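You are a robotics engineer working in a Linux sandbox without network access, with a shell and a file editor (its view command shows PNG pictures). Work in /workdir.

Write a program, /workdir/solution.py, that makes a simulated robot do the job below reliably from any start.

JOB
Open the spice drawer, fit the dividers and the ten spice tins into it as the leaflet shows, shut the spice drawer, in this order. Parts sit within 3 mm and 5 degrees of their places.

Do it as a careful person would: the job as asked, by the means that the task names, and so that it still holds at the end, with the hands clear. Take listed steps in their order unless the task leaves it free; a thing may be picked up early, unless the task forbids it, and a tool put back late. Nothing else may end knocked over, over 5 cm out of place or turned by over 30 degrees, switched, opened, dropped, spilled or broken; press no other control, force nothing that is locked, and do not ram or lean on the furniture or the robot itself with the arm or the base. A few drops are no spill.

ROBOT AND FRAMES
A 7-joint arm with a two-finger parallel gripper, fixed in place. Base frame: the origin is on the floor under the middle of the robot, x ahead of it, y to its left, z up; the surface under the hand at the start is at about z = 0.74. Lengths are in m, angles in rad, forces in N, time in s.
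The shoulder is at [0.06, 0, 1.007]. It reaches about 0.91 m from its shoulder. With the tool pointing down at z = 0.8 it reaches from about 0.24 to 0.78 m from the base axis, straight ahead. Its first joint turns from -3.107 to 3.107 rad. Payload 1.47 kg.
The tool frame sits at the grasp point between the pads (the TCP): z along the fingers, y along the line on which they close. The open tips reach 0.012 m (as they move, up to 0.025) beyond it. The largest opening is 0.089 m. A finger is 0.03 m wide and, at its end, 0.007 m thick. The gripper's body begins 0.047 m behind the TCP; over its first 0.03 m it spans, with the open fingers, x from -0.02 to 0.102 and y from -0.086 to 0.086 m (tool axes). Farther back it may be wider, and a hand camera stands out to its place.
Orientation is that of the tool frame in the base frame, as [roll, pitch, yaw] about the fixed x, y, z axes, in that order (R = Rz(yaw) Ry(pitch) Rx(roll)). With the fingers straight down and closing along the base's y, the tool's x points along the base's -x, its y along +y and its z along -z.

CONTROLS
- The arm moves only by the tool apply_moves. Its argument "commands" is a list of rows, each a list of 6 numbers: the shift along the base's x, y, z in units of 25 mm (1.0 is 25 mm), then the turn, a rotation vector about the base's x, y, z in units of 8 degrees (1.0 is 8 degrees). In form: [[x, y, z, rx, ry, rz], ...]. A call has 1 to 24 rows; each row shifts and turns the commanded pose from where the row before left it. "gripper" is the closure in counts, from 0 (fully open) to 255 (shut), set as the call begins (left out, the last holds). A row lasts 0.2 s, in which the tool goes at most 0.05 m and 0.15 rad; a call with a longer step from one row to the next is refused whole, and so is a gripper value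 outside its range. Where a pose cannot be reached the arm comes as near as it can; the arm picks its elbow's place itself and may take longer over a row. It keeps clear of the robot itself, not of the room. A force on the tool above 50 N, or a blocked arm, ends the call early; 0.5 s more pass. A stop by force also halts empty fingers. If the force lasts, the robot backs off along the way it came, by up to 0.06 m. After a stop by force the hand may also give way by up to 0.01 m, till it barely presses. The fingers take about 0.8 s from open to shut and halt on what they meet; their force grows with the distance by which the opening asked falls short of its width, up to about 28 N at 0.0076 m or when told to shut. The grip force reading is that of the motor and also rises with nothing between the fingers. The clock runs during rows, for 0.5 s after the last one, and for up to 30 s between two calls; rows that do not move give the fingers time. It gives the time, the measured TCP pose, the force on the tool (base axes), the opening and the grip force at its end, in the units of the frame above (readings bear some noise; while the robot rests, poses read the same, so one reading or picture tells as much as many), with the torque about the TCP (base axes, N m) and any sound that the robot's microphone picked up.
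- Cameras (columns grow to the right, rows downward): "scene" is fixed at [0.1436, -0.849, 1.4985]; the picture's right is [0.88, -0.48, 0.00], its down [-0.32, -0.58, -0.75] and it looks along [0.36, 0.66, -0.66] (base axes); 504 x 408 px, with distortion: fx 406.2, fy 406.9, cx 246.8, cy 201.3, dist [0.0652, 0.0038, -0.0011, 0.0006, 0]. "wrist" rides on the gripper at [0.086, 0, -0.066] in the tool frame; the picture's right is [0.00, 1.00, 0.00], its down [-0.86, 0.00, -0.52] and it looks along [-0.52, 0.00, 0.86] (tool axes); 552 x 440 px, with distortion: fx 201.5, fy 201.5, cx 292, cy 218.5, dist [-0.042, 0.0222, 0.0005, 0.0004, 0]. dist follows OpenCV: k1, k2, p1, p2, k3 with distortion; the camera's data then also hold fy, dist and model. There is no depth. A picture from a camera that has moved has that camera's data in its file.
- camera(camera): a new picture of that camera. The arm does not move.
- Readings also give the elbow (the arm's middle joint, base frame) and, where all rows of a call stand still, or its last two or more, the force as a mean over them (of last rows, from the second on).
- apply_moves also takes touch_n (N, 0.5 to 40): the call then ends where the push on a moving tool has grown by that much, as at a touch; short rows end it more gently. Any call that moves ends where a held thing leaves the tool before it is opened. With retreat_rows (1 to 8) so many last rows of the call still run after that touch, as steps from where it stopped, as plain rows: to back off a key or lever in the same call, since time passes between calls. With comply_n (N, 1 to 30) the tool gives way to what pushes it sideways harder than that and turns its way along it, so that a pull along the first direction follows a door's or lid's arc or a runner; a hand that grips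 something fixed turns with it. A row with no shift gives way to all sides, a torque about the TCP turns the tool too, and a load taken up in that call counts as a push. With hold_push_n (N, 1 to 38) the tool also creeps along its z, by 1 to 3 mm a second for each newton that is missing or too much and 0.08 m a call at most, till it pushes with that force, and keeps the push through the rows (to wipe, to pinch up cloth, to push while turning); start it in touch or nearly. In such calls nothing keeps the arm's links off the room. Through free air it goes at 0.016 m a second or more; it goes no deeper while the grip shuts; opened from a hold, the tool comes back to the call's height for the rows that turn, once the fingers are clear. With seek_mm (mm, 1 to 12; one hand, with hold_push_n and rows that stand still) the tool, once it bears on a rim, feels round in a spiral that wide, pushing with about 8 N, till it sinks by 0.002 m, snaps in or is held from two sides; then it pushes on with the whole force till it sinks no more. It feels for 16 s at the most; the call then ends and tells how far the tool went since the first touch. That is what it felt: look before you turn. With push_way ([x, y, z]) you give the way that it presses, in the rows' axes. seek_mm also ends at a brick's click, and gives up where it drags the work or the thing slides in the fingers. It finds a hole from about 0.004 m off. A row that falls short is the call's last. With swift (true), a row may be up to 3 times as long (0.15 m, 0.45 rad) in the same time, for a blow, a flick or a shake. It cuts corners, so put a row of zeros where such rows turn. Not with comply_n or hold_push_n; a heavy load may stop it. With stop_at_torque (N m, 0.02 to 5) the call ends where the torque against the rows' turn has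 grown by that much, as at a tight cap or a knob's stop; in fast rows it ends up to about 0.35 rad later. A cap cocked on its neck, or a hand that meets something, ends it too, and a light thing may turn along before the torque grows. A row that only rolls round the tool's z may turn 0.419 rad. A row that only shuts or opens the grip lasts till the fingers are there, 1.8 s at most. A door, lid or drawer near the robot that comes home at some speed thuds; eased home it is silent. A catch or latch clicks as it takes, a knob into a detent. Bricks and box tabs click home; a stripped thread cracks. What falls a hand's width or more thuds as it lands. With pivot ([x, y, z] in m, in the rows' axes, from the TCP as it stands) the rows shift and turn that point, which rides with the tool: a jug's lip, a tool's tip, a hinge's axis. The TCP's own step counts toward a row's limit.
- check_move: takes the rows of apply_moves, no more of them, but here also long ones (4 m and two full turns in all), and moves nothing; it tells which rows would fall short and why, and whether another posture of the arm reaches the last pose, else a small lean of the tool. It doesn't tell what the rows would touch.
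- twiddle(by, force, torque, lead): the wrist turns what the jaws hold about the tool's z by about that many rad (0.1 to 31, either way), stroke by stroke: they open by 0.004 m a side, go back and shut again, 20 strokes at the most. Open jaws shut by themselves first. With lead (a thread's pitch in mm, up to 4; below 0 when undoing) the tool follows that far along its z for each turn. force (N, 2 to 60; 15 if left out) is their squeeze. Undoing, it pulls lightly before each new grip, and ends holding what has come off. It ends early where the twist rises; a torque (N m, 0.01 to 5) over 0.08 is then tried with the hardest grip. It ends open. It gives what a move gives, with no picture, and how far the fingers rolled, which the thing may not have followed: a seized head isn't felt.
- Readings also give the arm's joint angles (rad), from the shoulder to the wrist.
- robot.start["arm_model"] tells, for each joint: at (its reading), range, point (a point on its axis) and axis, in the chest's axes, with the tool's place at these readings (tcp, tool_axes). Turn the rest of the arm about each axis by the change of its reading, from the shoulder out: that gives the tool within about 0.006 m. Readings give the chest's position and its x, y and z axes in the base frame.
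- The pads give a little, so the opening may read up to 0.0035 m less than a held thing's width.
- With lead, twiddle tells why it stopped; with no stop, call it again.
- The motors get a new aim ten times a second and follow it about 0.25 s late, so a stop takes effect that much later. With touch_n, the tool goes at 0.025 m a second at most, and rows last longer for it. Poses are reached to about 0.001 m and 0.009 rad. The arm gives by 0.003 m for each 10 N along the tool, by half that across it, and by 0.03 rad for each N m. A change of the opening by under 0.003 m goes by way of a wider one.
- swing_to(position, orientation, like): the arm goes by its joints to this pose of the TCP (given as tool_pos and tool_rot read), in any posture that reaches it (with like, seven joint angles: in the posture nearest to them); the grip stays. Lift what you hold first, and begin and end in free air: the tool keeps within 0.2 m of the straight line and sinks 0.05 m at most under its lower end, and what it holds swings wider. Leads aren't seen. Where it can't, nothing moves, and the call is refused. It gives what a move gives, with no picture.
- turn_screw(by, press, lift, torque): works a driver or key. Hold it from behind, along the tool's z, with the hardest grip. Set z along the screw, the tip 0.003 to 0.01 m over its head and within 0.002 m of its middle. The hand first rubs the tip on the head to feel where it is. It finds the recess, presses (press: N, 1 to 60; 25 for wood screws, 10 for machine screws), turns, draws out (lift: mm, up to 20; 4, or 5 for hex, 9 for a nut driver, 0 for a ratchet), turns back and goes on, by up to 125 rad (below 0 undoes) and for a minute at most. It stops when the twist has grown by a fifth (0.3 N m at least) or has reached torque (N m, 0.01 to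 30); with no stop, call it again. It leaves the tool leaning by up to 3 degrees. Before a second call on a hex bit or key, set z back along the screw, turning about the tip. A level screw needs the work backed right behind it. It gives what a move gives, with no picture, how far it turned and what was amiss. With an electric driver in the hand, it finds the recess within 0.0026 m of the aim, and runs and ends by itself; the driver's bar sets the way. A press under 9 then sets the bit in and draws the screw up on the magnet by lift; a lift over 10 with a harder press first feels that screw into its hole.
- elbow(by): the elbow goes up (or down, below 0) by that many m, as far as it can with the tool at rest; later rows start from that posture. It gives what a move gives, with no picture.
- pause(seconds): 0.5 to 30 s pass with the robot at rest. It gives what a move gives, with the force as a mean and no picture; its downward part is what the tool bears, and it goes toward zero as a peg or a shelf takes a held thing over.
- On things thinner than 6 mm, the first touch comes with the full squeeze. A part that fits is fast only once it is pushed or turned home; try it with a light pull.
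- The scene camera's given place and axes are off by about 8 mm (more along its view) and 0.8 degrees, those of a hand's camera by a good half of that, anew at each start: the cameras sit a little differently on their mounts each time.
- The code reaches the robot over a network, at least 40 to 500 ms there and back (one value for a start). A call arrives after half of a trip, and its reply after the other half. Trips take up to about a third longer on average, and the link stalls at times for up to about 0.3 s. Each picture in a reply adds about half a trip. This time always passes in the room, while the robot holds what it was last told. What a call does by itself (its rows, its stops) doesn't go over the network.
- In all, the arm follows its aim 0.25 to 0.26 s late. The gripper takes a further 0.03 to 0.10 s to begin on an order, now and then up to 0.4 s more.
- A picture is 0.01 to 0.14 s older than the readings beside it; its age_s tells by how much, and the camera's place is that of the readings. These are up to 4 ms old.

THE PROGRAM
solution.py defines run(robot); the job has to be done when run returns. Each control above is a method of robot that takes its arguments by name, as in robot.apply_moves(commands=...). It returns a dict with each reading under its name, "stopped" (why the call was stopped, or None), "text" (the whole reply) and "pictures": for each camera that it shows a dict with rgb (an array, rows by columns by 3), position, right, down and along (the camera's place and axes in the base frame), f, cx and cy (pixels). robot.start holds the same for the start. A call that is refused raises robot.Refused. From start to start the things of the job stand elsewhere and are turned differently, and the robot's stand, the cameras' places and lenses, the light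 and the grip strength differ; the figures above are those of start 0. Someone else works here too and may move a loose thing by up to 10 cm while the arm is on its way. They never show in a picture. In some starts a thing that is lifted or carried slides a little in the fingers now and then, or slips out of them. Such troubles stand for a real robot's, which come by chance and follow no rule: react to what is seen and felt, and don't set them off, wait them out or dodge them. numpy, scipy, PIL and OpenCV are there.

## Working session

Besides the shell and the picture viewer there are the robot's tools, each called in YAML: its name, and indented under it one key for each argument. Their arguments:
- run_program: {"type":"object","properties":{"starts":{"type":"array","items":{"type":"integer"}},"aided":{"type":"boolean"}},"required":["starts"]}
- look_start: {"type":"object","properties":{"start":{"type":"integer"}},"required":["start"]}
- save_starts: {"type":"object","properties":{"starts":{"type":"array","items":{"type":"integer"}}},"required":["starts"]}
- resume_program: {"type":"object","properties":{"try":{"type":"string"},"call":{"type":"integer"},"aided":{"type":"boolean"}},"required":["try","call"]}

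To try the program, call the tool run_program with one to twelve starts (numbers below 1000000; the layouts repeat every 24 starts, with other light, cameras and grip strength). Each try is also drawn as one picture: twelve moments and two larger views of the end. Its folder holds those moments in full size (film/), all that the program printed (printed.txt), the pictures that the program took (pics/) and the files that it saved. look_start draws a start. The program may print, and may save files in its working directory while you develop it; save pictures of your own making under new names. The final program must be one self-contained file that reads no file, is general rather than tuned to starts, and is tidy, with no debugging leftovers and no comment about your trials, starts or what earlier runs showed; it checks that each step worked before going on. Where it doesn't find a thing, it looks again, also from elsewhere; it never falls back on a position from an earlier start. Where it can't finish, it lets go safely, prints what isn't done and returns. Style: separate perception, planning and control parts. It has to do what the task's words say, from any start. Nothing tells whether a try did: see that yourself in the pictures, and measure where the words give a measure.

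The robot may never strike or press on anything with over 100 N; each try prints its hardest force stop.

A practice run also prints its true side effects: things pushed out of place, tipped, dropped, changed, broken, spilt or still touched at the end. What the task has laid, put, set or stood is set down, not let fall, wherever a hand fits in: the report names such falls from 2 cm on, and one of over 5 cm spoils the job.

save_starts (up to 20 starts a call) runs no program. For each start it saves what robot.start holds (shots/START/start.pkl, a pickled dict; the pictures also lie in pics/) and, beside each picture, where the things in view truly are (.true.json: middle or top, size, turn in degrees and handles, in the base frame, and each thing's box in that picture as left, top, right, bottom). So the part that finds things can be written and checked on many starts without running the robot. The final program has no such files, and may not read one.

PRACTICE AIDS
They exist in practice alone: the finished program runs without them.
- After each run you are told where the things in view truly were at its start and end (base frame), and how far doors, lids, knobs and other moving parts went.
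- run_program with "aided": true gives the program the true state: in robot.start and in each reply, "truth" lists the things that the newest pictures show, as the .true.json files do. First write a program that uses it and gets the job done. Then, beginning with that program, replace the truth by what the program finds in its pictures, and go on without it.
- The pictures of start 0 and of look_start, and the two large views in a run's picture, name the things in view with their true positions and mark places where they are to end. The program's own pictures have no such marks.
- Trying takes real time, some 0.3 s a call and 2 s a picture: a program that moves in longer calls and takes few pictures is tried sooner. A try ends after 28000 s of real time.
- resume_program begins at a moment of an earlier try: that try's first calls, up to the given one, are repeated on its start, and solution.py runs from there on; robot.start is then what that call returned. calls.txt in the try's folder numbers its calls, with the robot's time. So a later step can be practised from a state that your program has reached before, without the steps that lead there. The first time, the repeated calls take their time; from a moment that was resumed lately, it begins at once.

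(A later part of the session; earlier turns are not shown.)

```bash
cd /workdir && sed -n 420,545p src/b_see.py && cat src/c_plan.py
```

```text
                colour = lid_colour(near, pose.p + TIN_HEIGHT / 2 * Z, white, solids)
                tins.append(pose)
                costs.append([colour_miss(colour, name) + 4 * max(1.6 - score - fit.support, 0) for name in TIN_COLOURS])
    if not tins:
        return {}
    costs, all_names = np.array(costs), list(TIN_COLOURS)
    return {all_names[j]: tins[i] for i, j in zip(*linear_sum_assignment(np.minimum(costs, 8)))
            if costs[i, j] < 6.5 and all_names[j] in names}


# ======================================================================================
# Perception: dividers and their rack
# ======================================================================================

def woodiness(colours, white):
    """From 0 to 1, how much each colour looks like a divider's."""
    red, green, blue = np.moveaxis(np.maximum(colours, 1) / white, -1, 0)
    return (np.clip((0.82 - blue / red) / 0.15, 0, 1) * np.clip((blue / red - 0.22) / 0.1, 0, 1)
            * np.clip((0.17 - np.abs(green / red - 0.8)) / 0.06, 0, 1) * np.clip((red - 0.25) / 0.15, 0, 1))


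def search_rack(view, plane, filled, yaws, white, solids):
    """Find the rack by the dividers in its filled slots (slot: length). Gives its frame and a score up to 1."""
    upper, lower = (plane.points + (z - plane.frame.p[2]) * Z for z in (RACK_FLOOR + HIGH - 0.001, RACK_TOP + 0.004))
    wood = np.minimum(*(woodiness(view.colours(points), white) * view.sees(points, solids) for points in (upper, lower)))

    def pattern(slots, start, end, aside):
        return lines([((s * (length / 2 * start[0] + start[1]), (slot - 2) * RACK_PITCH + y, 0),
                       (s * (length / 2 * end[0] + end[1]), (slot - 2) * RACK_PITCH + y, 0))
                      for slot, length in slots.items() for s in (-1, 1) for y in aside], plane.step)[0]

    next_slots = {min(filled) - 1: SHORT, max(filled) + 1: SHORT}
    patterns = [(1.0, pattern(filled, (0, 0), (1, 0), (-0.0015, 0.0015))), (-0.4, pattern(filled, (0, 0), (1, 0), (-0.013, 0.013))),
                (-0.4, pattern(filled, (1, 0.002), (1, 0.022), (0,))), (-0.4, pattern(next_slots, (0, 0), (1, 0), (0,)))]
    return plane.best_pose(yaws, lambda R: sum(weight * plane.mean_over(wood, offsets @ R.T) for weight, offsets in patterns))


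def wood_view(view, white):
    """The view with wood made to stand out, and shadows played down."""
    red, _, blue = np.eye(3) * white.mean() / white
    return view.mixed(np.column_stack([1.5 * (red - blue), np.full(3, 0.07), np.zeros(3)]))


def divider_outline(length, eye):
    """A divider's outer edges as the eye sees them, and the near lips of the notches on top of the long one."""
    x, y, z = length / 2, THICK / 2, HIGH / 2
    notches = [(k - 1.5) * GUIDE_PITCH for k in range(4)] if length == LONG else []
    stops = [-x, *(at + s * NOTCH / 2 for at in notches for s in (-1, 1)), x]
    along = [((a + 0.001, s * y, z), (b - 0.001, s * y, z)) for a, b in zip(stops[::2], stops[1::2]) for s in (-1, 1)]
    upright = [((e * x, s * y, 0.002 - z), (e * x, s * y, z - 0.002)) for e in (-1, 1) for s in (-1, 1)]
    lips = [(at + np.sign(eye[0] - at) * NOTCH / 2, z) for at in notches]
    ends = [(e * x, -z if e * eye[0] > x else z) for e in (-1, 1)]
    across = [((at, -0.5 * y, level), (at, 0.5 * y, level)) for at, level in lips + ends]
    return tuple(np.vstack(part) for part in zip(lines(along, 0.005), lines(upright, 0.005), lines(across, 0.0003)))


def fit_standing_divider(views, guess, length, solids):
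    """Fit an upright divider whose height is known and whose place is known to a few millimetres."""
    fits = [fit_pose(views, guess.shifted(along * guess.R[:, 0]), partial(divider_outline, length), (0.004, 0.003, 0, 0, 0, 0.03),
                     (6, 4, 3, 2), solids, partial(divider_solid, length=length)) for along in (0, -0.006, 0.006)]
    return best_of(fits)


def rack_outline(eye):
    """The ends and top edges of the rack's ribs, and the rim of its base."""
    edges = [edge for slot in range(5) for s in (-1, 1) for edge in np.array(
        rectangle((-RACK_HALF[0], RACK_HALF[0]), 0.0027, RACK_TOP)) + ((slot - 2) * RACK_PITCH + s * (RIB_PAIR / 2 - 0.0027)) * Y]
    return lines(edges + rectangle((-RACK_HALF[0], RACK_HALF[0]), RACK_HALF[1], RACK_FLOOR), 0.004)


def search_bare_rack(view, plane, yaws, white, solids):
    """Find the rack as a black patch of its size. Gives its frame and a score up to 1."""
    points = plane.points + (RACK_FLOOR + 0.003 - plane.frame.p[2]) * Z
    black = ((view.colours(points) / white).mean(-1) < 0.6) & view.sees(points, solids)
    inside = np.array(list(product(np.linspace(-1, 1, 23) * RACK_HALF[0], np.linspace(-1, 1, 43) * RACK_HALF[1], [0])))
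    around = np.vstack([lines(rectangle((-RACK_HALF[0] - d, RACK_HALF[0] + d), RACK_HALF[1] + d, 0), plane.step)[0]
                        for d in (0.003, 0.007, 0.011)])
    return plane.best_pose(yaws, lambda R: plane.mean_over(black, inside @ R.T) - plane.mean_over(black, around @ R.T))


def locate_rack(view, plane, yaws, filled, white, solids):
    """The rack's frame, by its dividers if it holds any, and a score up to 1."""
    spread, reaches = (0.004, 0.004, 0, 0, 0, 0.03), (5, 3, 2, 2)
    if not filled:
        rough, score = search_bare_rack(view, plane, yaws, white, solids)
        return fit_pose([view], rough, rack_outline, spread, reaches, solids)[0], score

    def outline(eye):
        slots = [(rack_slot(Pose.upright(0, 0), slot).p, length) for slot, length in filled.items()]
        parts = [(divider_outline(length, eye - at), at) for at, length in slots]
        return np.vstack([points + at for (points, _), at in parts]), np.vstack([tangents for (_, tangents), _ in parts])

    rough, score = search_rack(view, plane, filled, yaws, white, solids)
    return fit_pose([wood_view(view, white)], rough, outline, spread, reaches, solids)[0], score


# ======================================================================================
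# Perception: the leaflet
# ======================================================================================

def read_plan(view, cabinet, white):
    """The tins' names from the leaflet's view from above, back row first and left to right, or None."""
    plane = Plane(leaflet_frame(cabinet), (-0.12, 0.36), (-0.24, 0.09), 0.001)
    directions, _ = plane.edge_field(view, faint=0.015)
    grid = np.array([((column - 2) * PLAN_PITCH, (row - 0.5) * PLAN_PITCH, 0) for row in range(2) for column in range(5)])
    best = (-1.0, None, None)
    for scale in np.arange(0.7, 1.41, 0.035):
        rim, angles = circle(0.37 * PLAN_PITCH * scale)
        roundness = cv2.GaussianBlur(plane.agreement(directions, rim, angles), (0, 0), 1.0)
        for skew in np.radians(np.arange(-8, 8.1, 2)):
            spots = scale * grid @ turn(skew * Z).T
            score = plane.mean_over(roundness, spots)
            if score.max() > best[0]:
                best = (score.max(), plane.points.reshape(-1, 3)[score.argmax()] + spots @ plane.frame.R.T, scale)
    score, spots, scale = best
    patch = disc(0.22 * PLAN_PITCH * scale) @ plane.frame.R.T
    colours = np.array([np.median(view.colours(spot + patch), 0) for spot in spots]) / white
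    colours *= np.mean(list(TIN_COLOURS.values())) / colours.mean()
    names = list(TIN_COLOURS)
    costs = np.column_stack([colour_miss(colours, name) for name in names])
    rows, columns = linear_sum_assignment(costs)
    clear = score > 0.3 and costs[rows, columns].max() < 6 and view.sees(spots).all()
    return [names[k] for k in columns] if clear else None


# ======================================================================================
# Planning: what is known of the table
# ======================================================================================

@dataclass
class World:
    cabinet: Pose = None
    slide: float = 0.0
    white: np.ndarray = None                        # the table's colour in the wrist camera
    tins: dict = field(default_factory=dict)        # name: pose
    rack: Pose = None
    racked: dict = field(default_factory=lambda: {0: SHORT, 1: SHORT, 2: SHORT, 3: SHORT, 4: LONG})
    fitted: set = field(default_factory=set)        # indices into divider_places

    @property
    def drawer(self):
        return drawer_frame(self.cabinet, self.slide)

    def rack_solids(self):
        if self.rack is None:
            return []
        return [rack_solid(self.rack)] + [divider_solid(rack_slot(self.rack, slot), length) for slot, length in self.racked.items()]

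    def fitted_solids(self):
        return [divider_solid(*place) for k, place in enumerate(divider_places(self.drawer)) if k in self.fitted]

    def tin_solids(self, without=()):
        return [tin_solid(pose) for name, pose in self.tins.items() if name not in without]

    def hiders(self, without=()):
        """What may stand between a camera and a part."""
        return furniture_hiders(self.cabinet, self.slide) + self.fitted_solids() + self.tin_solids(without)

    def obstacles(self, without=()):
        return (furniture_solids(self.cabinet, self.slide) + surroundings(self.cabinet) + self.rack_solids()
                + self.fitted_solids() + self.tin_solids(without))

    def in_tray(self, name):
        x, y, z = self.drawer.local(self.tins[name].p)
        return TRAY_X[0] < x < TRAY_X[1] and abs(y) < TRAY_HALF and z > TRAY_FLOOR + TIN_RADIUS

    def move_drawer(self, slide):
        shift = (self.slide - slide) * self.cabinet.R[:, 0]
        self.tins = {name: pose.shifted(shift) if self.in_tray(name) else pose for name, pose in self.tins.items()}
        self.slide = slide

    def opened(self):
        return replace(self, slide=TRAVEL)


def surroundings(cabinet):
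    """Room for the leaflet, and for whatever stands beyond the table's ends."""
    spans = [((LEAFLET_FOOT - 0.03, LEAFLET_Y[0], TABLE_Z), (TABLE_X[1], LEAFLET_Y[1], 0.86)),
             ((LEAFLET_FOOT + 0.04, LEAFLET_Y[0], TABLE_Z), (TABLE_X[1], LEAFLET_Y[1], 1.02))]
    spans += [((TABLE_X[0], s * 0.72, TABLE_Z), (TABLE_X[1], s * 0.9, 0.95)) for s in (-1, 1)]
    return [Box.between(cabinet, np.array(low), np.array(high)) for low, high in spans]


class HeightMap:
    """How high things stand around the robot, each widened by a margin."""
    STEP, HALF = 0.002, 1.1

    def __init__(self, solids, margin):
        self.heights = np.full((int(2 * self.HALF / self.STEP),) * 2, TABLE_Z, np.float32)
        for points in sorted((solid.surface(0.1) for solid in solids), key=lambda points: points[:, 2].max()):
            widened = (points[:, None] + circle(margin, 12)[0]).reshape(-1, 3)
            cv2.fillConvexPoly(self.heights, cv2.convexHull(self.cells(widened)), float(points[:, 2].max()))

    def cells(self, points):
        return np.clip(np.round((points[..., :2] + self.HALF) / self.STEP), 0, len(self.heights) - 1).astype(np.int32)

    def headroom(self, points):
        """The least height of these points over what stands beneath them."""
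        cells = self.cells(points)
        return float((points[..., 2] - self.heights[cells[..., 1], cells[..., 0]]).min())


# ======================================================================================
# Planning: reach and ways
# ======================================================================================

def wrist_joints(tool):
    """Where the arm's last axis begins, and the joint before it when that is nearest to the shoulder."""
    axis = tool.R[:, 2]
    root = tool.p - WRIST_TO_TCP * axis
    inward = SHOULDER - root
    return root, root + WRIST_OFFSET * unit(inward - axis * (inward @ axis))


def within_reach(tool):
    return np.linalg.norm(wrist_joints(tool)[1] - SHOULDER) < UPPER_ARM + FOREARM - 0.011


def wrist_is_free(tool):
    """Whether, with the elbow up, the hand stands well out of line with the forearm, on the side that the wrist bends to."""
    line = wrist_joints(tool)[1] - SHOULDER
    span, aside = np.linalg.norm(line), unit(np.cross(Z, line))
    dip = np.arccos(np.clip((FOREARM ** 2 + span ** 2 - UPPER_ARM ** 2) / (2 * FOREARM * span), -1, 1))
    beneath = turn((dip + np.pi / 2) * aside) @ unit(line)
    return tool.R[:, 2] @ beneath + 0.6 * abs(tool.R[:, 2] @ aside) > 0.38


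def drawn_in(tool):
    """The pose, moved towards the robot as far as its reach demands."""
    while not within_reach(tool) and np.linalg.norm((tool.p - SHOULDER)[:2]) > 0.3:
        tool = tool.shifted(-0.003 * heading(bearing(tool.p)))
    return tool


@lru_cache(maxsize=None)
def hand_points(opening):
    return np.vstack([solid.surface(0.007) for solid in hand_solids(Pose(np.zeros(3), np.eye(3)), opening)])


def arm_points(tool, opening):
    """Points on the hand, and on the underside of the wrist and the forearm."""
    root, joint = wrist_joints(tool)
    spine = lines([(tool.world((0, 0, -0.17)), root), (root, joint), (joint, (joint + SHOULDER) / 2)], 0.025)[0]
    under = np.vstack([circle(0.055 * np.cos(a), 12)[0] - 0.055 * np.sin(a) * Z for a in (0, 0.7, 1.3)])
    return np.vstack([tool.world(hand_points(round(opening, 3))), (spine[:, None] + under).reshape(-1, 3)])


def hand_angles(tool):
    """The yaw along which the hand's camera faces, and the hand's lean as a rotation vector."""
    axis = np.cross(-Z, tool.R[:, 2])
    lean = unit(axis) * np.arctan2(np.linalg.norm(axis), -tool.R[2, 2])
    facing = -(turn(-lean) @ tool.R)[:, 0]
    return np.arctan2(facing[1], facing[0]), lean


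def twist(tool):
    """About what the arm's last joint reads; it is 0 where the camera faces the shoulder."""
    return wrap(bearing(tool.p) - hand_angles(tool)[0] - np.pi)


def way_between(start, goal, stride):
    """Poses from start to goal, turning the way that keeps the last joint within its range."""
    (yaw, lean), (_, last_lean) = hand_angles(start), hand_angles(goal)
    swing = wrap(bearing(goal.p) - bearing(start.p)) - (twist(goal) - twist(start))
    count = max(1, np.linalg.norm(goal.p - start.p) / stride, (abs(swing) + np.linalg.norm(last_lean - lean)) / 0.14)
    shares = np.linspace(0, 1, int(np.ceil(count)) + 1)[1:]
    return [Pose(start.p + s * (goal.p - start.p), turn(lean + s * (last_lean - lean)) @ hand_pose(start.p, yaw + s * swing).R)
            for s in shares]


def plan_route(start, goal, opening, obstacles, load=np.zeros((0, 3))):
    """Up, across and down, no higher than the hand and its load (points in the tool's frame) need."""
    level = max(start.p[2], goal.p[2])
    if np.linalg.norm((goal.p - start.p)[:2]) > 0.012 or np.linalg.norm(turn_vector(goal.R @ start.R.T)) > 0.1:
        heights = HeightMap(obstacles, 0.018)
        across = [start.at_height(level), *way_between(start.at_height(level), goal.at_height(level), 0.015)]
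        room = min(heights.headroom(np.vstack([arm_points(tool, opening), tool.world(load)])) for tool in across)
        level += max(0.0, 0.012 - room)
    return [drawn_in(tool) for tool in (start.at_height(level), goal.at_height(level), goal)]


def viewpoint(point, yaw):
    """The hand at a point, leant outward and drawn in if it is out of reach."""
    tools = [hand_pose(point, yaw, lean) for lean in (0, 0.15, 0.3)]
    return next(filter(within_reach, tools), drawn_in(tools[-1]))


# ======================================================================================
# Planning: grasps and places
# ======================================================================================

TIN_OPENING, TIN_RELEASE, DIVIDER_OPENING, DIVIDER_RELEASE, HANDLE_OPENING = 0.064, 0.054, 0.028, 0.018, 0.036
CELL_GRIP, TABLE_GRIP, DIVIDER_GRIP = 0.0125, 0.024, 0.016   # how far the fingertips reach below a part's top
HOVER = 0.06


def first_clear(candidates, opening, obstacles):
    """The first of these tool poses that can be reached from above, with ample room if possible."""
    candidates = [tool for tool in candidates
                  if abs(twist(tool)) < 1.9 and within_reach(tool) and within_reach(tool.shifted(0.03 * Z)) and wrist_is_free(tool)]
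    for margin in (0.012, 0.006, 0.003) if candidates else ():
        heights = HeightMap(obstacles, margin)
        for tool in candidates:
            if heights.headroom(arm_points(tool, opening)) > min(margin, 0.008):
                return tool
    return None


def pinch(top, yaw, lean, depth, width, roll=0.0):
    """The tool whose pads close on a part to a depth below a point on its top, leant about the closing axis."""
    tool = hand_pose(top, yaw, lean, yaw + np.pi).nudged((0, 0, 0, roll, 0, 0))
    return tool.shifted(-depth / 2 * Z - (tip_reach(width) - depth / 2) * tool.R[:, 2])


def yaws_about(point):
    """Yaws for the hand, those that twist the wrist least first."""
    return [bearing(point) + np.pi + angle for angle in sorted(np.radians(np.arange(-105, 106, 7.5)), key=abs)]


def upright_tin_grasp(world, name):
    """A grasp with which a tin can be set into a cell, or taken from one."""
    top = world.tins[name].p + TIN_HEIGHT / 2 * Z
    if world.in_tray(name):
        return pinch(top, world.cabinet.yaw + np.pi, 0, CELL_GRIP, 2 * TIN_RADIUS)
    return first_clear([pinch(top, yaw, 0, CELL_GRIP, 2 * TIN_RADIUS) for yaw in yaws_about(top)], TIN_OPENING, world.obstacles([name]))


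def any_tin_grasp(world, name):
    """A grasp for moving a tin about the table, leant no more than it takes to reach it."""
    top, obstacles = world.tins[name].p + TIN_HEIGHT / 2 * Z, world.obstacles([name])
    postures = product(np.radians([0, 10, -10, 20, -20, 30, -30, 37, 44, 51, 58]), np.radians([0, 7, -7, 13, -13]))
    for lean, roll in sorted(postures, key=lambda pair: abs(pair[0]) + 3.5 * abs(pair[1])):
        grasp = first_clear([pinch(top, yaw, lean, depth, 2 * TIN_RADIUS, roll) for depth in (TABLE_GRIP, CELL_GRIP)
                             for yaw in yaws_about(top)], TIN_OPENING, obstacles)
        if grasp is not None:
            return grasp
    return None


def handle_grasp(cabinet, slide):
    """Leant forward to clear the cabinet's top; off to one side and leant sideways, so that the wrist stays bent."""
    across = cabinet.local(SHOULDER)[1]
    side = 1 if across < 0 else -1
    point = drawer_frame(cabinet, slide).world((0, side * np.clip(0.11 - abs(across), 0, 0.08), HANDLE_Z))
    tool = hand_pose(point, cabinet.yaw - side * np.pi / 2, 0.45, cabinet.yaw)
    return tool.nudged((0, 0, 0, 0, -0.35, 0)).nudged((0, 0, -0.012, 0, 0, 0))


def drawer_sweep(cabinet):
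    """The room that the drawer, and the fingers on its handle, pass through."""
    fingers = cabinet.local(handle_grasp(cabinet, 0).p)[1]
    spans = [((PANEL_X[0] - TRAVEL, -PANEL_HALF, TABLE_Z), (PANEL_X[1], PANEL_HALF, PANEL_Z[1])),
             ((-TRAVEL - HANDLE_RADIUS, -HANDLE_HALF - HANDLE_RADIUS, TABLE_Z), (0, HANDLE_HALF + HANDLE_RADIUS, PANEL_Z[1])),
             ((-TRAVEL - 0.075, fingers - 0.025, TABLE_Z), (0, fingers + 0.025, PANEL_Z[1]))]
    return [Box.between(cabinet, np.array(low), np.array(high)) for low, high in spans]


def blocks_drawer(cabinet, points, margin=0.007):
    return min(box.distance(points).min() for box in drawer_sweep(cabinet)) < margin


def tins_to_move(world):
    """The tins that block the drawer or that an upright hand cannot take beside the open drawer, nearest first."""
    names = [name for name, pose in world.tins.items()
             if blocks_drawer(world.cabinet, tin_solid(pose).surface()) or upright_tin_grasp(world.opened(), name) is None]
    return sorted(names, key=lambda name: np.linalg.norm(world.tins[name].p - SHOULDER))


def parking_places(world, name):
    """Free places for a tin within easy reach: roomy ones first, and among them the near ones."""
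    spots = Plane(world.cabinet.at_height(TABLE_Z + TIN_HEIGHT / 2), (TABLE_X[0] + 0.045, 0.2),
                  (TABLE_Y[0] + 0.055, TABLE_Y[1] - 0.055), 0.01).points.reshape(-1, 3)
    fixed = np.min([solid.distance(spots) for solid in drawer_sweep(world.cabinet) + world.opened().obstacles(world.tins)], 0)
    loose = np.min([np.ones(len(spots))] + [solid.distance(spots) for solid in world.tin_solids([name])], 0)
    room = np.minimum(fixed, loose)
    reach = np.linalg.norm((spots - SHOULDER)[:, :2], axis=1)
    cost = np.linalg.norm(spots - world.tins[name].p, axis=1) + 40 * np.maximum(0.05 - room, 0)
    usable = np.flatnonzero((room > 0.036) & (reach < 0.675) & (reach > 0.33))
    return [Pose.upright(*spots[k]) for k in usable[np.argsort(cost[usable])]]


def plan_parking(world, name, held):
    """The tool pose at which to set a held tin down on the table; held is the tin in the tool's frame."""
    obstacles = world.obstacles([name])
    for place in parking_places(world, name)[:60]:
        tool = first_clear([Pose.upright(*place.p, yaw) @ held.inverse() for yaw in yaws_about(place.p)], TIN_RELEASE, obstacles)
        if tool is not None and upright_tin_grasp(replace(world.opened(), tins={**world.tins, name: place}), name):
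            return tool
    return None


def divider_grasp(pose, length, obstacles):
    """From above. A short divider is taken by its half away from the camera, as the long one will cross its middle."""
    offsets = (0, GUIDE_PITCH) if length == LONG else (0.031, 0.024, 0.036)
    yaws = sorted((pose.yaw, pose.yaw + np.pi), key=lambda yaw: abs(twist(hand_pose(pose.p, yaw))))
    for lean in np.radians([0, 7, 14]):
        grasp = first_clear([pinch(pose.p + HIGH / 2 * Z + offset * heading(yaw), yaw, lean, DIVIDER_GRIP, THICK)
                             for yaw in yaws for offset in offsets], DIVIDER_OPENING, obstacles)
        if grasp is not None:
            return grasp
    return None


def racked_grasp(world, slot):
    others = replace(world, racked={k: length for k, length in world.racked.items() if k != slot})
    return divider_grasp(rack_slot(world.rack, slot), world.racked[slot], others.obstacles())


def rack_grasp(rack):
    """The tool on the pair of ribs in the rack's middle."""
    yaw = min((rack.yaw, rack.yaw + np.pi), key=lambda yaw: abs(twist(hand_pose(rack.p, yaw))))
    return pinch(rack.p + (RACK_TOP - rack.p[2]) * Z, yaw, 0, 0.008, RIB_PAIR)


def plan_rack_place(world):
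    """The nearest place at which the rack clears the drawer and leaves every divider within grasp, or None."""
    moves = product(np.arange(-8, 9) / 100, np.arange(-6, 15) / 100, np.radians([0, 12, -12, 24, -24]))
    shape = world.rack.local(np.vstack([solid.surface(0.012) for solid in world.rack_solids()]))
    staying = surroundings(world.cabinet) + world.tin_solids()
    for x, y, yaw in sorted(moves, key=lambda move: np.hypot(*move[:2]) + 0.1 * abs(move[2])):
        place, slack = world.rack @ Pose.upright(x, y, 0, yaw), 0.006 if any((x, y, yaw)) else 0.0
        points = place.world(shape)
        if blocks_drawer(world.cabinet, points, 0.005 + 1.5 * slack):
            continue
        if slack and (world.cabinet.local(points[points[:, 2] < RACK_FLOOR])[:, 0].min() < TABLE_X[0] + 0.01
                      or min(solid.distance(points).min() for solid in staying) < 0.01):
            continue
        if all(racked_grasp(replace(world.opened(), rack=place @ Pose.upright(0, np.sign(slot - 2) * slack), tins={}), slot)
               for slot in (4, 0, 3, 1)):
            return place
    return None
```

```bash
cd /workdir && cat src/d_control.py && cat src/z_dev.py
```

```text
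# ======================================================================================
# Control
# ======================================================================================

class Slipped(Exception):
    """The part has left the fingers."""


class Unfinished(Exception):
    """The job cannot go on."""


class Arm:
    """The arm, its gripper and its cameras. A stride is the way that the tool goes in one row."""
    BRISK, LADEN, SLOW, CREEP = 0.047, 0.036, 0.01, 0.002
    REST = [0.0] * 6

    def __init__(self, robot):
        self.robot, self.state = robot, robot.start
        self.camera = Camera()
        self.on_tool = self.pose.inverse() @ View(robot.start["pictures"]["wrist"], self.camera).given
        self.aim = self.pose    # the commanded pose, from which rows are counted
        self.gripped = None     # the width of what the fingers hold

    @property
    def pose(self):
        return Pose(np.array(self.state["tool_pos"], float), Rotation.from_euler("xyz", self.state["tool_rot"]).as_matrix())

    @property
    def opening(self):
        return self.state["width"]

    @property
    def force(self):
        return np.array(self.state.get("mean force", self.state["wrist_force"]), float)

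    @property
    def torque(self):
        return np.array(self.state["wrist_torque"], float)

    @property
    def contorted(self):
        """Whether the wrist has flipped over, or the upper arm has twisted or swung far out."""
        joints, aside = self.state["joint angles"], unit(np.cross(Z, wrist_joints(self.pose)[1] - SHOULDER))
        return joints[5] < -0.2 or abs(joints[2]) > 1.5 or abs(aside @ (self.state["elbow"] - SHOULDER)) > 0.13

    def look(self):
        return View(self.robot.camera(camera="wrist")["pictures"]["wrist"], self.camera, self.on_tool, self.opening)

    def look_at_scene(self):
        return View(self.robot.camera(camera="scene")["pictures"]["scene"], Camera())

    def send(self, rows, **options):
        """Run rows; tells whether they were stopped early."""
        for first in range(0, len(rows), 24):
            self.state = self.robot.apply_moves(commands=rows[first:first + 24], **options)
            if self.state["stopped"] is not None:
                return True
        return False

    def track_aim(self, aim):
        """The tool wavers round its commanded pose; the larger a miss, the more it counts as a change of that pose."""
        shift, tilt = self.pose.p - aim.p, turn_vector(self.pose.R @ aim.R.T)
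        if np.linalg.norm(self.force) > 2.5 and np.linalg.norm(shift) < 0.005:
            self.aim = aim
        else:
            self.aim = Pose(aim.p + shift * min(1, np.linalg.norm(shift) / 0.005),
                            turn(tilt * min(1, np.linalg.norm(tilt) / 0.035)) @ aim.R)

    def move(self, goals, stride=None, touch=None, opening=None, dwell=0):
        """Go through these poses in turn, then rest for some rows; tells whether the move was stopped early."""
        stride = stride or (self.LADEN if self.gripped else self.BRISK)
        rows, here, way = [], self.aim, unit(goals[-1].p - self.aim.p)
        for goal in goals:
            if np.linalg.norm(goal.p - here.p) < 0.004 and goal is not goals[-1] and np.allclose(goal.R, here.R, atol=0.02):
                continue
            rows += [self.REST] if rows else []
            for pose in way_between(here, goal, stride):
                rows.append([*((pose.p - here.p) / 0.025).tolist(), *(turn_vector(pose.R @ here.R.T) / np.radians(8)).tolist()])
                here = pose
        options = {} if touch is None else {"touch_n": touch}
        if opening is not None:
            options["gripper"] = self.counts(opening)
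        stopped = self.send(rows + [self.REST] * dwell, **options)
        if self.gripped and stopped and touch is None:
            self.send([self.REST] * 2)
        self.track_aim(here.shifted(way * (way @ (self.pose.p - here.p))) if stopped else here)
        if self.gripped and self.opening < self.gripped - 0.003:
            self.open(self.gripped + 0.01)
            raise Slipped
        return stopped

    def settle(self, goal, tolerance, marks=((0, 0, 0),), tries=4):
        """Correct the pose till these points in the tool's frame are over their places; gives the miss left."""
        for attempt in range(tries + 1):
            miss = np.linalg.norm((self.pose.world(marks) - goal.world(marks)) * (1, 1, 0.4), axis=1).max()
            if miss < tolerance or attempt == tries:
                return miss
            self.move([goal])

    def swing(self, point):
        """Go by the joints to a high point, with the hand upright and the elbow up."""
        tool = hand_pose(point, bearing(point) + np.pi)
        self.state = self.robot.swing_to(position=tool.p.tolist(), orientation=Rotation.from_matrix(tool.R).as_euler("xyz").tolist(),
                                         like=[float(bearing(point)), -0.2, 0.0, 1.9, 0.0, 1.4, 0.0])
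        self.track_aim(tool)

    @staticmethod
    def counts(opening):
        return int(np.clip(round(255 * (1 - opening / FULL_OPENING)), 0, 255))

    def open(self, opening):
        self.gripped = None
        self.send([self.REST], gripper=self.counts(opening))

    def squeeze(self, width):
        """Shut the fingers; tells whether they hold something of about this width."""
        self.send([self.REST], gripper=255)
        holds = width - 0.0035 < self.opening < width + 0.003
        self.gripped = self.opening if holds else None
        return holds


# ---------------- development wrapper (not part of the final program) ----------------
import pickle, time, traceback, os
np.set_printoptions(suppress=True, precision=1, linewidth=220)
REC = []
def log(*a):
    with open('dev.txt', 'a') as f: print(*a, file=f)
class Recorder:
    def __init__(s, robot):
        s.r, s.start, s.Refused, s.n = robot, robot.start, robot.Refused, 0
        s.truth = robot.start.get('truth', [])
        s.f = open('rec.pkl', 'wb'); s.dump('start', {}, robot.start)
    def dump(s, name, k, r):
        r = dict(r)
        if r.get('pictures'):
            r['pictures'] = {c: {**p, 'rgb': cv2.imencode('.png', np.asarray(p['rgb'], np.uint8))[1]} for c, p in r['pictures'].items()}
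        pickle.dump((name, k, r), s.f); s.f.flush()
    def __getattr__(s, name):
        def call(**k):
            r = getattr(s.r, name)(**k); s.n += 1; s.dump(name, k, r)
            s.truth = r.get('truth', s.truth)
            return r
        return call
def instrument(rec):
    def short(x):
        if isinstance(x, Pose): return f"P{x.p*1e3}y{np.degrees(x.yaw):.1f}"
        if isinstance(x, (View, np.ndarray, partial)) or callable(x): return '.'
        if isinstance(x, (list, tuple)): return '[' + ','.join(short(y) for y in x[:4]) + ']'
        if isinstance(x, float): return f'{x:.4f}'
        return str(x)
    depth = [0]
    def trace(cls, name):
        f = getattr(cls, name)
        def g(self, *a, **k):
            log(f"{'  '*depth[0]}> {name} {' '.join(short(x) for x in a)} #{rec.n}"); depth[0] += 1
            try: r = f(self, *a, **k)
            finally: depth[0] -= 1
            if r is not None and not isinstance(r, View): log(f"{'  '*depth[0]}< {name} {short(r)}")
            return r
        setattr(cls, name, g)
    for name, f in list(vars(Job).items()):
        if callable(f) and name not in ('__init__', 'loose_tins', 'rise', 'travel', 'keep_drawer_open'): trace(Job, name)
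    move = Arm.move
    def logged_move(self, goals, *a, **k):
        try: return move(self, goals, *a, **k)
        finally:
            g, s = goals[-1], self.state
            held = ''
            if self.gripped and rec.truth:
                t = min(rec.truth, key=lambda t: np.linalg.norm(self.pose.p - t['centre']))
                held = f" {t['name']} in tool {self.pose.local(t['centre'])*1e3} tilt {t.get('tilt')}"
            log(f"{'  '*depth[0]}#{rec.n} t{s['time']:.0f} to {g.p*1e3} err {(self.pose.p-g.p)*1e3} {np.degrees(turn_vector(self.pose.R@g.R.T))} F{s.get('mean force', s['wrist_force'])} T{s['wrist_torque']} w{s['width']*1e3:.1f}"
                f" q3 {s['joint angles'][2]:.2f} q7 {s['joint angles'][6]:.2f}{held} {'STOP '+s['stopped'][11:50] if s['stopped'] else ''}")
    Arm.move = logged_move
    def watch(name, show):
        f = globals()[name]
        def g(*a, **k):
            t = time.process_time(); r = f(*a, **k); log(f"{'  '*depth[0]}= {name} {show(r, a)} ({time.process_time()-t:.1f}s)"); return r
        globals()[name] = g
    def off(p, word):
        L = [t for t in rec.truth if word in t['name']]
        if not L: return f'{p.p*1e3}'
        return f"err{(p.p-min(L, key=lambda t: np.linalg.norm(p.p-t['centre']))['centre'])*1e3}"
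    watch('search_cabinet', lambda r, a: f'{short(r[0])} {r[1]:.2f}')
    watch('calibrate', lambda r, a: f"{short(r[0])} slide {r[1]*1e3:.1f} sup {r[2].support:.2f} cam {a[0][0].camera.error*1e3} true {[(t['handles'], t['now']) for t in rec.truth if 'handles' in t]}")
    watch('read_plan', lambda r, a: r)
    watch('locate_rack', lambda r, a: f'{short(r[0])} {r[1]:.2f}')
    watch('locate_tins', lambda r, a: ' '.join(f'{n} {off(p, n)}' for n, p in r.items()))
    watch('measure_slide', lambda r, a: f"{r[0]*1e3:.2f} sup {r[1].support:.2f} n {r[1].count} true {[t['now'] for t in rec.truth if 'now' in t]}")
    watch('fit_held', lambda r, a: f"moved {a[1].local(r[0].p)*1e3} {np.degrees(turn_vector(a[1].R.T@r[0].R))} sup {r[1].support:.2f} {off(r[0], '')}")
    watch('fit_standing_divider', lambda r, a: f"moved {a[1].local(r[0].p)*1e3} {np.degrees(wrap(r[0].yaw-a[1].yaw)):.1f} sup {r[1].support:.2f} {off(r[0], 'divider')}")
    watch('plan_rack_place', lambda r, a: short(r))
    watch('tins_to_move', lambda r, a: r)
final_run = run
def plain(x):
    if isinstance(x, Pose): return ('Pose', x.p.tolist(), x.R.tolist())
    if isinstance(x, np.ndarray): return ('array', x.tolist())
    if isinstance(x, dict): return {k: plain(v) for k, v in x.items()}
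    if isinstance(x, np.floating): return float(x)
    return x
def unplain(x):
    if isinstance(x, tuple) and x and x[0] == 'Pose': return Pose(np.array(x[1]), np.array(x[2]))
    if isinstance(x, tuple) and x and x[0] == 'array': return np.array(x[1])
    if isinstance(x, dict): return {k: unplain(v) for k, v in x.items()}
    return x
def dump_state(job, n):
    st = dict(world=plain(vars(job.world)), plan=job.plan, rack_home=plain(job.rack_home), error=plain(job.arm.camera.error), on_tool=plain(job.arm.on_tool), aim=plain(job.arm.aim), n=n)
    with open(f'state_{n}.txt', 'w') as f: f.write(repr(st))
def log_parts(job, rec, tag):
    w = job.world
    for t in rec.truth:
        if 'divider' in t['name'] or 'tin' in t['name']: log(tag, t['name'], w.drawer.local(t['centre'])*1e3, t.get('tilt'), round(t.get('yaw', 0)-np.degrees(w.cabinet.yaw), 1))
def run(robot):
    rec = Recorder(robot); instrument(rec); REC.append(rec)
    shut = Job.shut_drawer
    def shut_drawer(self):
        if rec.truth: self.look_from(-0.09, 0, 0.97, np.pi); log_parts(self, rec, 'FINAL')
        shut(self)
    Job.shut_drawer = shut_drawer
    for name in ('open_drawer', 'fit_divider', 'fit_tin', 'shut_drawer', 'return_rack'):
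        def saving(self, *a, f=getattr(Job, name)): dump_state(self, rec.n); return f(self, *a)
        setattr(Job, name, saving)
    try:
        if STATE is None: final_run(rec)
        else:
            st = unplain(STATE); rec.n = st['n']
            rec.start = {**rec.start, **robot.apply_moves(commands=[[0.0] * 6])}
            rec.start['pictures'] = {c: robot.camera(camera=c)['pictures'][c] for c in ('wrist', 'scene')}; rec.n += 3
            job = Job(rec); job.world = World(**st['world']); job.plan, job.rack_home = st['plan'], st['rack_home']
            job.arm.camera.error, job.arm.on_tool = st['error'], st['on_tool']
            if 'aim' in st: job.arm.aim = st['aim']
            experiment(job, rec)
    except Exception: print(traceback.format_exc()[-1500:])
    print('calls', rec.n)
```

```bash
cd /workdir && cat src/e_job.py
```

```text
# ======================================================================================
# The job
# ======================================================================================

# Where the hand looks from, in the cabinet's frame: x, y, z and the yaw of its camera.
CABINET_VIEWS = [(-0.02, -0.14, 1.02, np.pi / 2), (0.0, 0.0, 1.0, np.pi), (-0.02, 0.14, 1.02, -np.pi / 2)]
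LEAFLET_VIEWS = [(-0.03, 0.29, 1.0, -np.pi / 2), (0.02, 0.24, 0.97, -np.pi / 2), (0.0, 0.15, 1.0, np.pi / 2)]
TIN_VIEWS = [(-0.09, -0.06, 1.0, np.pi), (-0.06, -0.38, 1.0, 2.5), (0.06, -0.36, 1.0, np.pi / 2)]
DRAWER_VIEWS = [(-0.07, -0.03, 0.94, -np.pi / 2), (-0.09, 0.0, 0.93, np.pi), (-0.07, 0.03, 0.94, np.pi / 2)]


class Job:
    def __init__(self, robot):
        self.arm, self.world = Arm(robot), World()
        self.first_scene = View(robot.start["pictures"]["scene"], Camera())
        self.plan = None            # the tins' names, cell by cell
        self.rack_home = None       # where the rack stood, while it is out of the drawer's way
        self.shut_views = []

    # ---- Getting about ----

    def travel(self, goal, opening=None, load=np.zeros((0, 3)), without=()):
        arm = self.arm
        for attempt in range(3):
            if attempt == 2 or (arm.contorted and not arm.gripped):
                self.go_home()
            route = plan_route(arm.aim, goal, max(arm.opening, opening or 0), self.world.obstacles(without), load)
            if arm.move(route, opening=opening):
                raise Unfinished("the arm met something on its way")
            if np.linalg.norm(arm.pose.p - route[-1].p) < 0.012:
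                return

    def rise(self, by, stride=None):
        self.arm.move([drawn_in(self.arm.aim.shifted(by * Z))], stride)

    def go_home(self):
        self.arm.move([drawn_in(self.arm.pose.at_height(max(self.arm.pose.p[2], 1.04)))])
        self.arm.swing(self.world.cabinet.world((-0.17, 0.05, 1.1)))

    def look_from(self, x, y, z, yaw):
        cabinet = self.world.cabinet
        self.travel(viewpoint(cabinet.world((x, y, z)), cabinet.yaw + yaw), None if self.arm.gripped else FULL_OPENING)
        return self.arm.look()

    def take(self, grasp, width, opening, tolerance=0.0015):
        """Come down round a part and grip it; tells whether it is held."""
        arm = self.arm
        arm.move([grasp.shifted(0.03 * Z)], opening=opening)
        arm.settle(grasp.shifted(0.03 * Z), 0.0025, tries=2)
        arm.move([grasp], touch=4)
        if arm.pose.p[2] < grasp.p[2] + 0.004:
            arm.settle(grasp, tolerance, tries=2)
            if arm.squeeze(width):
                return True
            arm.open(opening)
        self.rise(HOVER)
        return False

    # ---- Finding things ----

    def find_cabinet(self):
        """Find the cabinet from afar, then measure it, and the wrist camera's mount, from three sides."""
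        world, views = self.world, [self.first_scene]
        for _ in range(3):
            world.cabinet, score = search_cabinet(views)
            self.go_home()
            if score < 0.7:
                world.cabinet, _ = search_cabinet([self.arm.look_at_scene()])
            self.shut_views = [self.look_from(*spot) for spot in CABINET_VIEWS]
            rough, _ = search_cabinet(self.shut_views, world.cabinet)
            world.cabinet, _, fit = calibrate(self.shut_views, [], rough, 0.0, (10, 7, 5, 4, 3, 2, 2))
            if fit.support > 0.6:
                world.white = table_colour(self.shut_views, world.cabinet, 0.0)
                return
            self.arm.camera.error, views = np.zeros(6), []
            for angle in np.radians([-60, -15, 30, 75]):
                self.arm.move([drawn_in(self.arm.pose.at_height(1.15))])
                self.arm.swing(SHOULDER + 0.55 * heading(angle) + 0.15 * Z)
                views.append(self.arm.look())
        raise Unfinished("the spice drawer was not found")

    def refine_cabinet(self):
        self.world.cabinet = calibrate(self.shut_views, [], self.world.cabinet, 0.0, (6, 4, 3, 2, 2))[0]

    def read_leaflet(self):
        for spot in LEAFLET_VIEWS:
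            self.shut_views.append(self.look_from(*spot))
            self.refine_cabinet()
            if self.world.rack is None:
                self.spot_rack(self.shut_views[-1])
            self.plan = read_plan(self.shut_views[-1], self.world.cabinet, self.world.white)
            if self.plan:
                return
        raise Unfinished("the leaflet could not be read")

    def spot_rack(self, view, near=None):
        """Look for the rack in a view, on the cabinet's left or near a guess; tells whether it is there."""
        world = self.world
        if near is None:
            plane, yaws = Plane(world.cabinet, (-0.42, 0.3), (-0.1, 0.65), 0.003), world.cabinet.yaw + np.radians(np.arange(-60, 61, 2))
        else:
            plane, yaws = Plane(near, (-0.2, 0.2), (-0.2, 0.2), 0.002), near.yaw + np.radians(np.arange(-14, 15, 2))
        rack, score = locate_rack(view, plane, yaws, world.racked, world.white, world.hiders())
        if score > 0.4:
            world.rack = rack
        return score > 0.4

    def find_rack(self):
        for spot in [(-0.1, 0.3, 1.02, np.pi), *LEAFLET_VIEWS]:
            if self.spot_rack(self.look_from(*spot)):
                return
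        raise Unfinished("the rack with the dividers was not found")

    def find_tins(self, names, views=()):
        """Look over the table till these tins are all found, beginning with the views at hand."""
        world, missing = self.world, set(names)
        plane = Plane(world.cabinet.at_height(TABLE_Z + TIN_HEIGHT), (TABLE_X[0] - 0.02, 0.38), (TABLE_Y[0] - 0.02, TABLE_Y[1]), 0.002)
        further = [(-0.1, 0.3, 1.0, np.pi)], [(-0.12, -0.2, 0.95, np.pi / 2), (-0.15, -0.5, 0.95, 2.3)], [(0.12, -0.3, 0.98, 1.2)]
        for spots in ([] if views else TIN_VIEWS, *further):
            views = [*views, *(self.look_from(*spot) for spot in spots)]
            found = locate_tins(views, plane, names, world.white, world.hiders(names) + world.rack_solids())
            world.tins.update(found)
            missing -= set(found)
            if not missing:
                return
        raise Unfinished("no sight of: " + ", ".join(missing))

    def spot_tin(self, name, within):
        """Look for a tin near where it is thought to be; tells whether it is there."""
        world = self.world
        plane = Plane(world.tins[name].shifted(TIN_HEIGHT / 2 * Z), (-within, within), (-within, within), 0.0015)
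        found = locate_tins([self.arm.look()], plane, [name], world.white, world.hiders([name]))
        world.tins.update(found)
        return bool(found)

    def loose_tins(self):
        return [name for name in TIN_COLOURS if name not in self.world.tins or not self.world.in_tray(name)]

    def check_slide(self, view, solids=()):
        world = self.world
        fits = [measure_slide(view, world.cabinet, world.slide + more, [*world.tin_solids(), *solids]) for more in (0, -0.006, -0.012)]
        slide, fit = best_of(fits)
        if fit.support > 0.5:
            world.move_drawer(slide)

    # ---- The rack ----

    def drag_rack(self, goal):
        arm, world = self.arm, self.world
        for _ in range(5):
            self.travel(rack_grasp(world.rack).shifted(0.1 * Z), RIB_PAIR + 0.011)
            expected = world.rack
            if not self.spot_rack(arm.look(), expected):
                self.find_rack()
            elif np.linalg.norm(world.rack.world((0, 0.1, 0)) - goal.world((0, 0.1, 0))) + np.linalg.norm(world.rack.p - goal.p) < 0.01:
                return
            elif np.linalg.norm(world.rack.p - expected.p) < 0.015 and self.take(rack_grasp(world.rack), RIB_PAIR, RIB_PAIR + 0.011):
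                held = arm.pose.inverse() @ world.rack
                try:
                    arm.move([goal @ held.inverse()], arm.SLOW, touch=12)
                    arm.settle(goal @ held.inverse(), 0.002, tries=1)
                except Slipped:
                    pass
                world.rack = Pose.upright(*(arm.pose @ held).p[:2], 0, (arm.pose @ held).yaw)
                arm.open(RIB_PAIR + 0.011)
        raise Unfinished("the rack could not be moved")

    def make_way(self):
        """Move the rack and the tins out of the drawer's way, and look that it is clear."""
        world = self.world
        for _ in range(4):
            place = plan_rack_place(world)
            if place is None:
                raise Unfinished("there is no room for the rack beside the open drawer")
            in_way, rack_stays = tins_to_move(world), np.allclose(place.p, world.rack.p) and np.allclose(place.R, world.rack.R)
            if rack_stays and not in_way:
                return
            if not rack_stays:
                self.rack_home = self.rack_home or world.rack
                self.drag_rack(place)
            for name in in_way:
                self.park_tin(name)
            self.find_tins(list(TIN_COLOURS))
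        raise Unfinished("the drawer's way could not be cleared")

    def return_rack(self):
        if self.rack_home is not None:
            self.drag_rack(self.rack_home)

    # ---- The drawer ----

    def slide_drawer(self, slide):
        """Take the handle, bring the drawer near one end of its travel and ease it against the stop."""
        arm, world = self.arm, self.world
        grasp = handle_grasp(world.cabinet, world.slide)
        self.travel(grasp.shifted(0.09 * Z), HANDLE_OPENING)
        if not self.take(grasp, 2 * HANDLE_RADIUS, HANDLE_OPENING, 0.002):
            return
        start, before, outward = arm.aim, world.slide, -world.cabinet.R[:, 0]
        beyond = 0.004 if slide else -0.004
        try:
            for _ in range(3):
                if not arm.move([start.shifted((slide - before - 2 * beyond) * outward)], touch=12):
                    break
            arm.move([start.shifted((slide - before + beyond) * outward)], arm.CREEP / 2, touch=5)
        except Slipped:
            pass
        world.move_drawer(float(np.clip(before + (arm.pose.p - start.p) @ outward, 0, TRAVEL)))
        arm.open(HANDLE_OPENING)
        self.rise(0.09)

    def open_drawer(self):
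        world = self.world
        for _ in range(3):
            self.slide_drawer(TRAVEL)
            if world.slide > TRAVEL - 0.01:
                views = [self.look_from(*spot) for spot in DRAWER_VIEWS]
                world.cabinet, slide, fit = calibrate(self.shut_views, views, world.cabinet, world.slide, (6, 4, 3, 2, 2), world.tin_solids())
                world.move_drawer(slide)
                if fit.support > 0.6 and slide > TRAVEL - 0.005:
                    return
        raise Unfinished("the drawer did not open")

    def keep_drawer_open(self):
        if self.world.slide < TRAVEL - 0.006:
            self.slide_drawer(TRAVEL)

    def shut_drawer(self):
        world = self.world
        for _ in range(3):
            self.slide_drawer(0.0)
            self.check_slide(self.look_from(-0.06, 0.0, 0.93, -np.pi / 2))
            if world.slide < 0.002:
                return
        raise Unfinished("the drawer did not shut")

    # ---- The dividers ----

    def take_divider(self, slot):
        """Grip the divider in a slot of the rack; gives its pose in the tool's frame, or None."""
        arm, world, length = self.arm, self.world, self.world.racked[slot]
        planned = racked_grasp(world, slot)
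        if planned is None:
            raise Unfinished("a divider cannot be grasped")
        self.travel(planned.shifted(HOVER * Z), DIVIDER_OPENING)
        view, expected = arm.look(), rack_slot(world.rack, slot)
        if not self.spot_rack(view, world.rack):
            self.find_rack()
            return None
        pose, fit = fit_standing_divider([wood_view(view, world.white)], rack_slot(world.rack, slot), length, world.hiders())
        if fit.support < 0.7 or np.linalg.norm(pose.p - expected.p) > 0.008 or abs(wrap(pose.yaw - expected.yaw)) > 0.1:
            return None
        grasp = pose @ expected.inverse() @ planned
        if not self.take(grasp, THICK, DIVIDER_OPENING):
            return None
        return arm.pose.inverse() @ Pose.upright(*pose.p, hand_angles(arm.pose)[0])

    def see_held_divider(self, held, length):
        view = self.arm.look()
        pose, fit = fit_held(wood_view(view, self.world.white), view.tool @ held, partial(divider_outline, length),
                             partial(divider_solid, length=length), edge_on=length == SHORT)
        self.check_slide(view, [divider_solid(pose, length)])
        return view.tool.inverse() @ pose if fit.support > 0.6 else held

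    def ease_in(self, held):
        """Work the held divider down past the tray's rim, giving way wherever it catches; tells whether it is through."""
        arm, step = self.arm, -0.0007 * Z
        for _ in range(28):
            arm.move([arm.aim.shifted(step)], dwell=2)
            pose = arm.pose @ held
            foot, along = pose.world(-HIGH / 2 * Z), pose.R[:, 0]
            if foot[2] < TRAY_TOP - 0.008:
                return True
            tipping = np.cross(along, Z) @ (arm.torque + np.cross(arm.pose.p - foot, arm.force))
            caught = np.sign(tipping) if abs(tipping) > 0.06 else 0
            load = max(abs(tipping) / 0.12, arm.force[2] / 3)
            step = 0.0002 * np.clip(arm.force, -5, 5) * (1, 1, 0) - 0.0005 * caught * along - 0.0015 * np.clip(1.5 - load, -0.5, 1) * Z
        return False

    def insert_divider(self, index, held):
        """Bring the held divider into its guides and down to the tray's floor; tells whether it got there."""
        arm, world = self.arm, self.world
        length = divider_places(world.drawer)[index][1]

        def tool_for(foot):
            return divider_places(world.drawer)[index][0].at_height(foot + HIGH / 2) @ held.inverse()

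        for _ in range(3):
            self.travel(tool_for(PANEL_Z[1] + 0.012), load=divider_solid(held, length).surface())
            held = self.see_held_divider(held, length)
            arm.move([tool_for(TRAY_TOP + 0.011)], touch=3)
            arm.move([tool_for(TRAY_TOP - 0.009)], 0.0009, touch=1.8)
            if self.ease_in(held):
                for _ in range(3):
                    arm.move([arm.aim.at_height(tool_for(TRAY_FLOOR - 0.004).p[2])], 0.003, touch=7)
                    if arm.pose.p[2] < tool_for(TRAY_FLOOR + 0.012).p[2]:
                        return True
            arm.move([arm.aim.at_height(tool_for(TRAY_TOP + 0.012).p[2])], arm.SLOW)
        return False

    def press_home(self):
        """Let go of a divider and press it down with the shut fingertips; tells whether its top is then at its height."""
        arm, top = self.arm, TRAY_FLOOR + HIGH
        arm.open(DIVIDER_RELEASE)
        arm.move([arm.aim.at_height(top + tip_reach(0) + 0.015)])
        arm.open(0)
        arm.move([arm.aim.at_height(top + tip_reach(0) - 0.006)], 0.003, touch=8)
        miss = arm.pose.p[2] - tip_reach(0) - top
        self.rise(0.04)
        return abs(miss) < 0.0025

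    def fit_divider(self, index):
        arm, world = self.arm, self.world
        for _ in range(8):
            self.keep_drawer_open()
            slot = max(world.racked)
            held = self.take_divider(slot)
            if held is None:
                continue
            del world.racked[slot]
            try:
                self.rise(0.025, arm.SLOW)
                if not self.insert_divider(index, held):
                    break
            except Slipped:
                world.racked[slot] = divider_places(world.drawer)[index][1]
                continue
            if self.press_home():
                world.fitted.add(index)
                return
            break
        raise Unfinished("a divider could not be fitted")

    # ---- The tins ----

    def take_tin(self, name, choose_grasp):
        """Follow a tin to where it is now and grip it; gives its pose in the tool's frame, or None if no grasp suits."""
        arm, world = self.arm, self.world
        for _ in range(8):
            planned, expected = choose_grasp(world, name), world.tins[name]
            if planned is None:
                return None
            opening = TIN_RELEASE if world.in_tray(name) else TIN_OPENING
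            self.travel(planned.shifted(HOVER * Z), opening)
            if not self.spot_tin(name, 0.15):
                self.find_tins(self.loose_tins())
                continue
            moved = world.tins[name].p - expected.p
            if np.linalg.norm(moved) > 0.006:
                continue
            if self.take(planned.shifted(moved), 2 * TIN_RADIUS, opening):
                return arm.pose.inverse() @ Pose.upright(*world.tins[name].p, hand_angles(arm.pose)[0])
            self.find_tins(self.loose_tins())
        raise Unfinished(f"the {name} tin could not be gripped")

    def set_tin_down(self, name, tool, held, tolerance):
        """Lower the held tin till it stands and let go; tells whether it reached the height of its place."""
        arm = self.arm
        if not arm.move([tool.shifted(0.004 * Z)], touch=3):
            arm.move([tool.shifted(-0.004 * Z)], arm.CREEP, touch=2.5)
        if arm.pose.p[2] > tool.p[2] + 0.014:
            return False
        arm.settle(tool.at_height(arm.pose.p[2] + 0.0005), tolerance, held.world([(0, 0, -TIN_HEIGHT / 2)]))
        self.world.tins[name] = Pose.upright(*(arm.pose @ held).p[:2], (tool @ held).p[2])
        arm.open(TIN_RELEASE)
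        self.rise(HOVER)
        return True

    def park_tin(self, name):
        """Move a tin to a free place on the table, if the hand can get at it."""
        world = self.world
        held = self.take_tin(name, any_tin_grasp)
        try:
            while held is not None:
                tool = plan_parking(world, name, held)
                if tool is None:
                    raise Unfinished(f"there is no room for the {name} tin")
                self.travel(tool.shifted(0.025 * Z), load=tin_solid(held).surface(), without=[name])
                if self.set_tin_down(name, tool, held, 0.002):
                    return
                self.find_tins([other for other in self.loose_tins() if other != name])
        except Slipped:
            self.find_tins(self.loose_tins())

    def place_tin(self, name, cell, held):
        arm, world = self.arm, self.world
        if self.tin_miss(name, cell) < 0.009 and self.set_tin_down(name, cell_place(world.drawer, cell) @ held.inverse(), held, 0.001):
            return
        above = cell_place(world.drawer, cell).at_height(PANEL_Z[1] + TIN_HEIGHT / 2)
        self.travel(above @ held.inverse(), load=tin_solid(held).surface(), without=[name])
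        for attempt in range(3):
            view = arm.look()
            pose, fit = fit_held(view, view.tool @ held, tin_outline)
            slid = (view.tool @ held).local(pose.world(-TIN_HEIGHT / 2 * Z))[:2]
            if fit.support > 0.5 and (attempt or np.linalg.norm(slid) > 0.005):
                held = view.tool.inverse() @ pose
            self.check_slide(view, [tin_solid(pose)])
            tool = cell_place(world.drawer, cell) @ held.inverse()
            arm.move([tool.shifted(0.052 * Z)])
            if self.set_tin_down(name, tool, held, 0.001):
                return
            arm.move([above @ held.inverse()])
        raise Unfinished(f"the {name} tin does not go into its cell")

    def tin_miss(self, name, cell):
        return np.linalg.norm(self.world.tins[name].p - cell_place(self.world.drawer, cell).p)

    def fit_tin(self, name, cell):
        world = self.world
        for _ in range(8):
            self.keep_drawer_open()
            held = self.take_tin(name, upright_tin_grasp)
            if held is None:
                self.park_tin(name)
                continue
            try:
                self.place_tin(name, cell, held)
            except Slipped:
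                self.find_tins(self.loose_tins())
                continue
            if self.spot_tin(name, 0.045) and self.tin_miss(name, cell) < 0.0018:
                return
        raise Unfinished(f"the {name} tin could not be fitted")

    # ---- The whole ----

    def survey(self):
        self.find_cabinet()
        self.read_leaflet()
        if self.world.rack is None:
            self.find_rack()
        views = [self.look_from(*spot) for spot in TIN_VIEWS]
        self.shut_views += views
        self.refine_cabinet()
        self.find_tins(list(TIN_COLOURS), views)

    def fit_dividers(self):
        for index in range(5):
            self.fit_divider(index)

    def fit_tins(self):
        for cell, name in enumerate(self.plan):
            self.fit_tin(name, cell)

    def withdraw(self):
        """Set down whatever is still held, and take the hand away."""
        arm = self.arm
        if arm.gripped:
            width, arm.gripped = arm.gripped, None
            arm.move([arm.pose.at_height(TABLE_Z + 0.03)], touch=3)
            arm.open(width + 0.01)
        arm.move([drawn_in(arm.pose.at_height(max(arm.pose.p[2], 1.03)))])


def run(robot):
    job = Job(robot)
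    steps = [("look over the table", job.survey), ("clear the drawer's way", job.make_way), ("open the drawer", job.open_drawer),
             ("fit the dividers", job.fit_dividers), ("fit the tins", job.fit_tins), ("shut the drawer", job.shut_drawer),
             ("put the rack back", job.return_rack)]
    try:
        while steps:
            steps[0][1]()
            print("Done:", steps.pop(0)[0])
    except (Unfinished, robot.Refused) as trouble:
        print(f"Stopped, as {trouble}. Not done:", "; ".join(step for step, _ in steps))
    job.withdraw()
```

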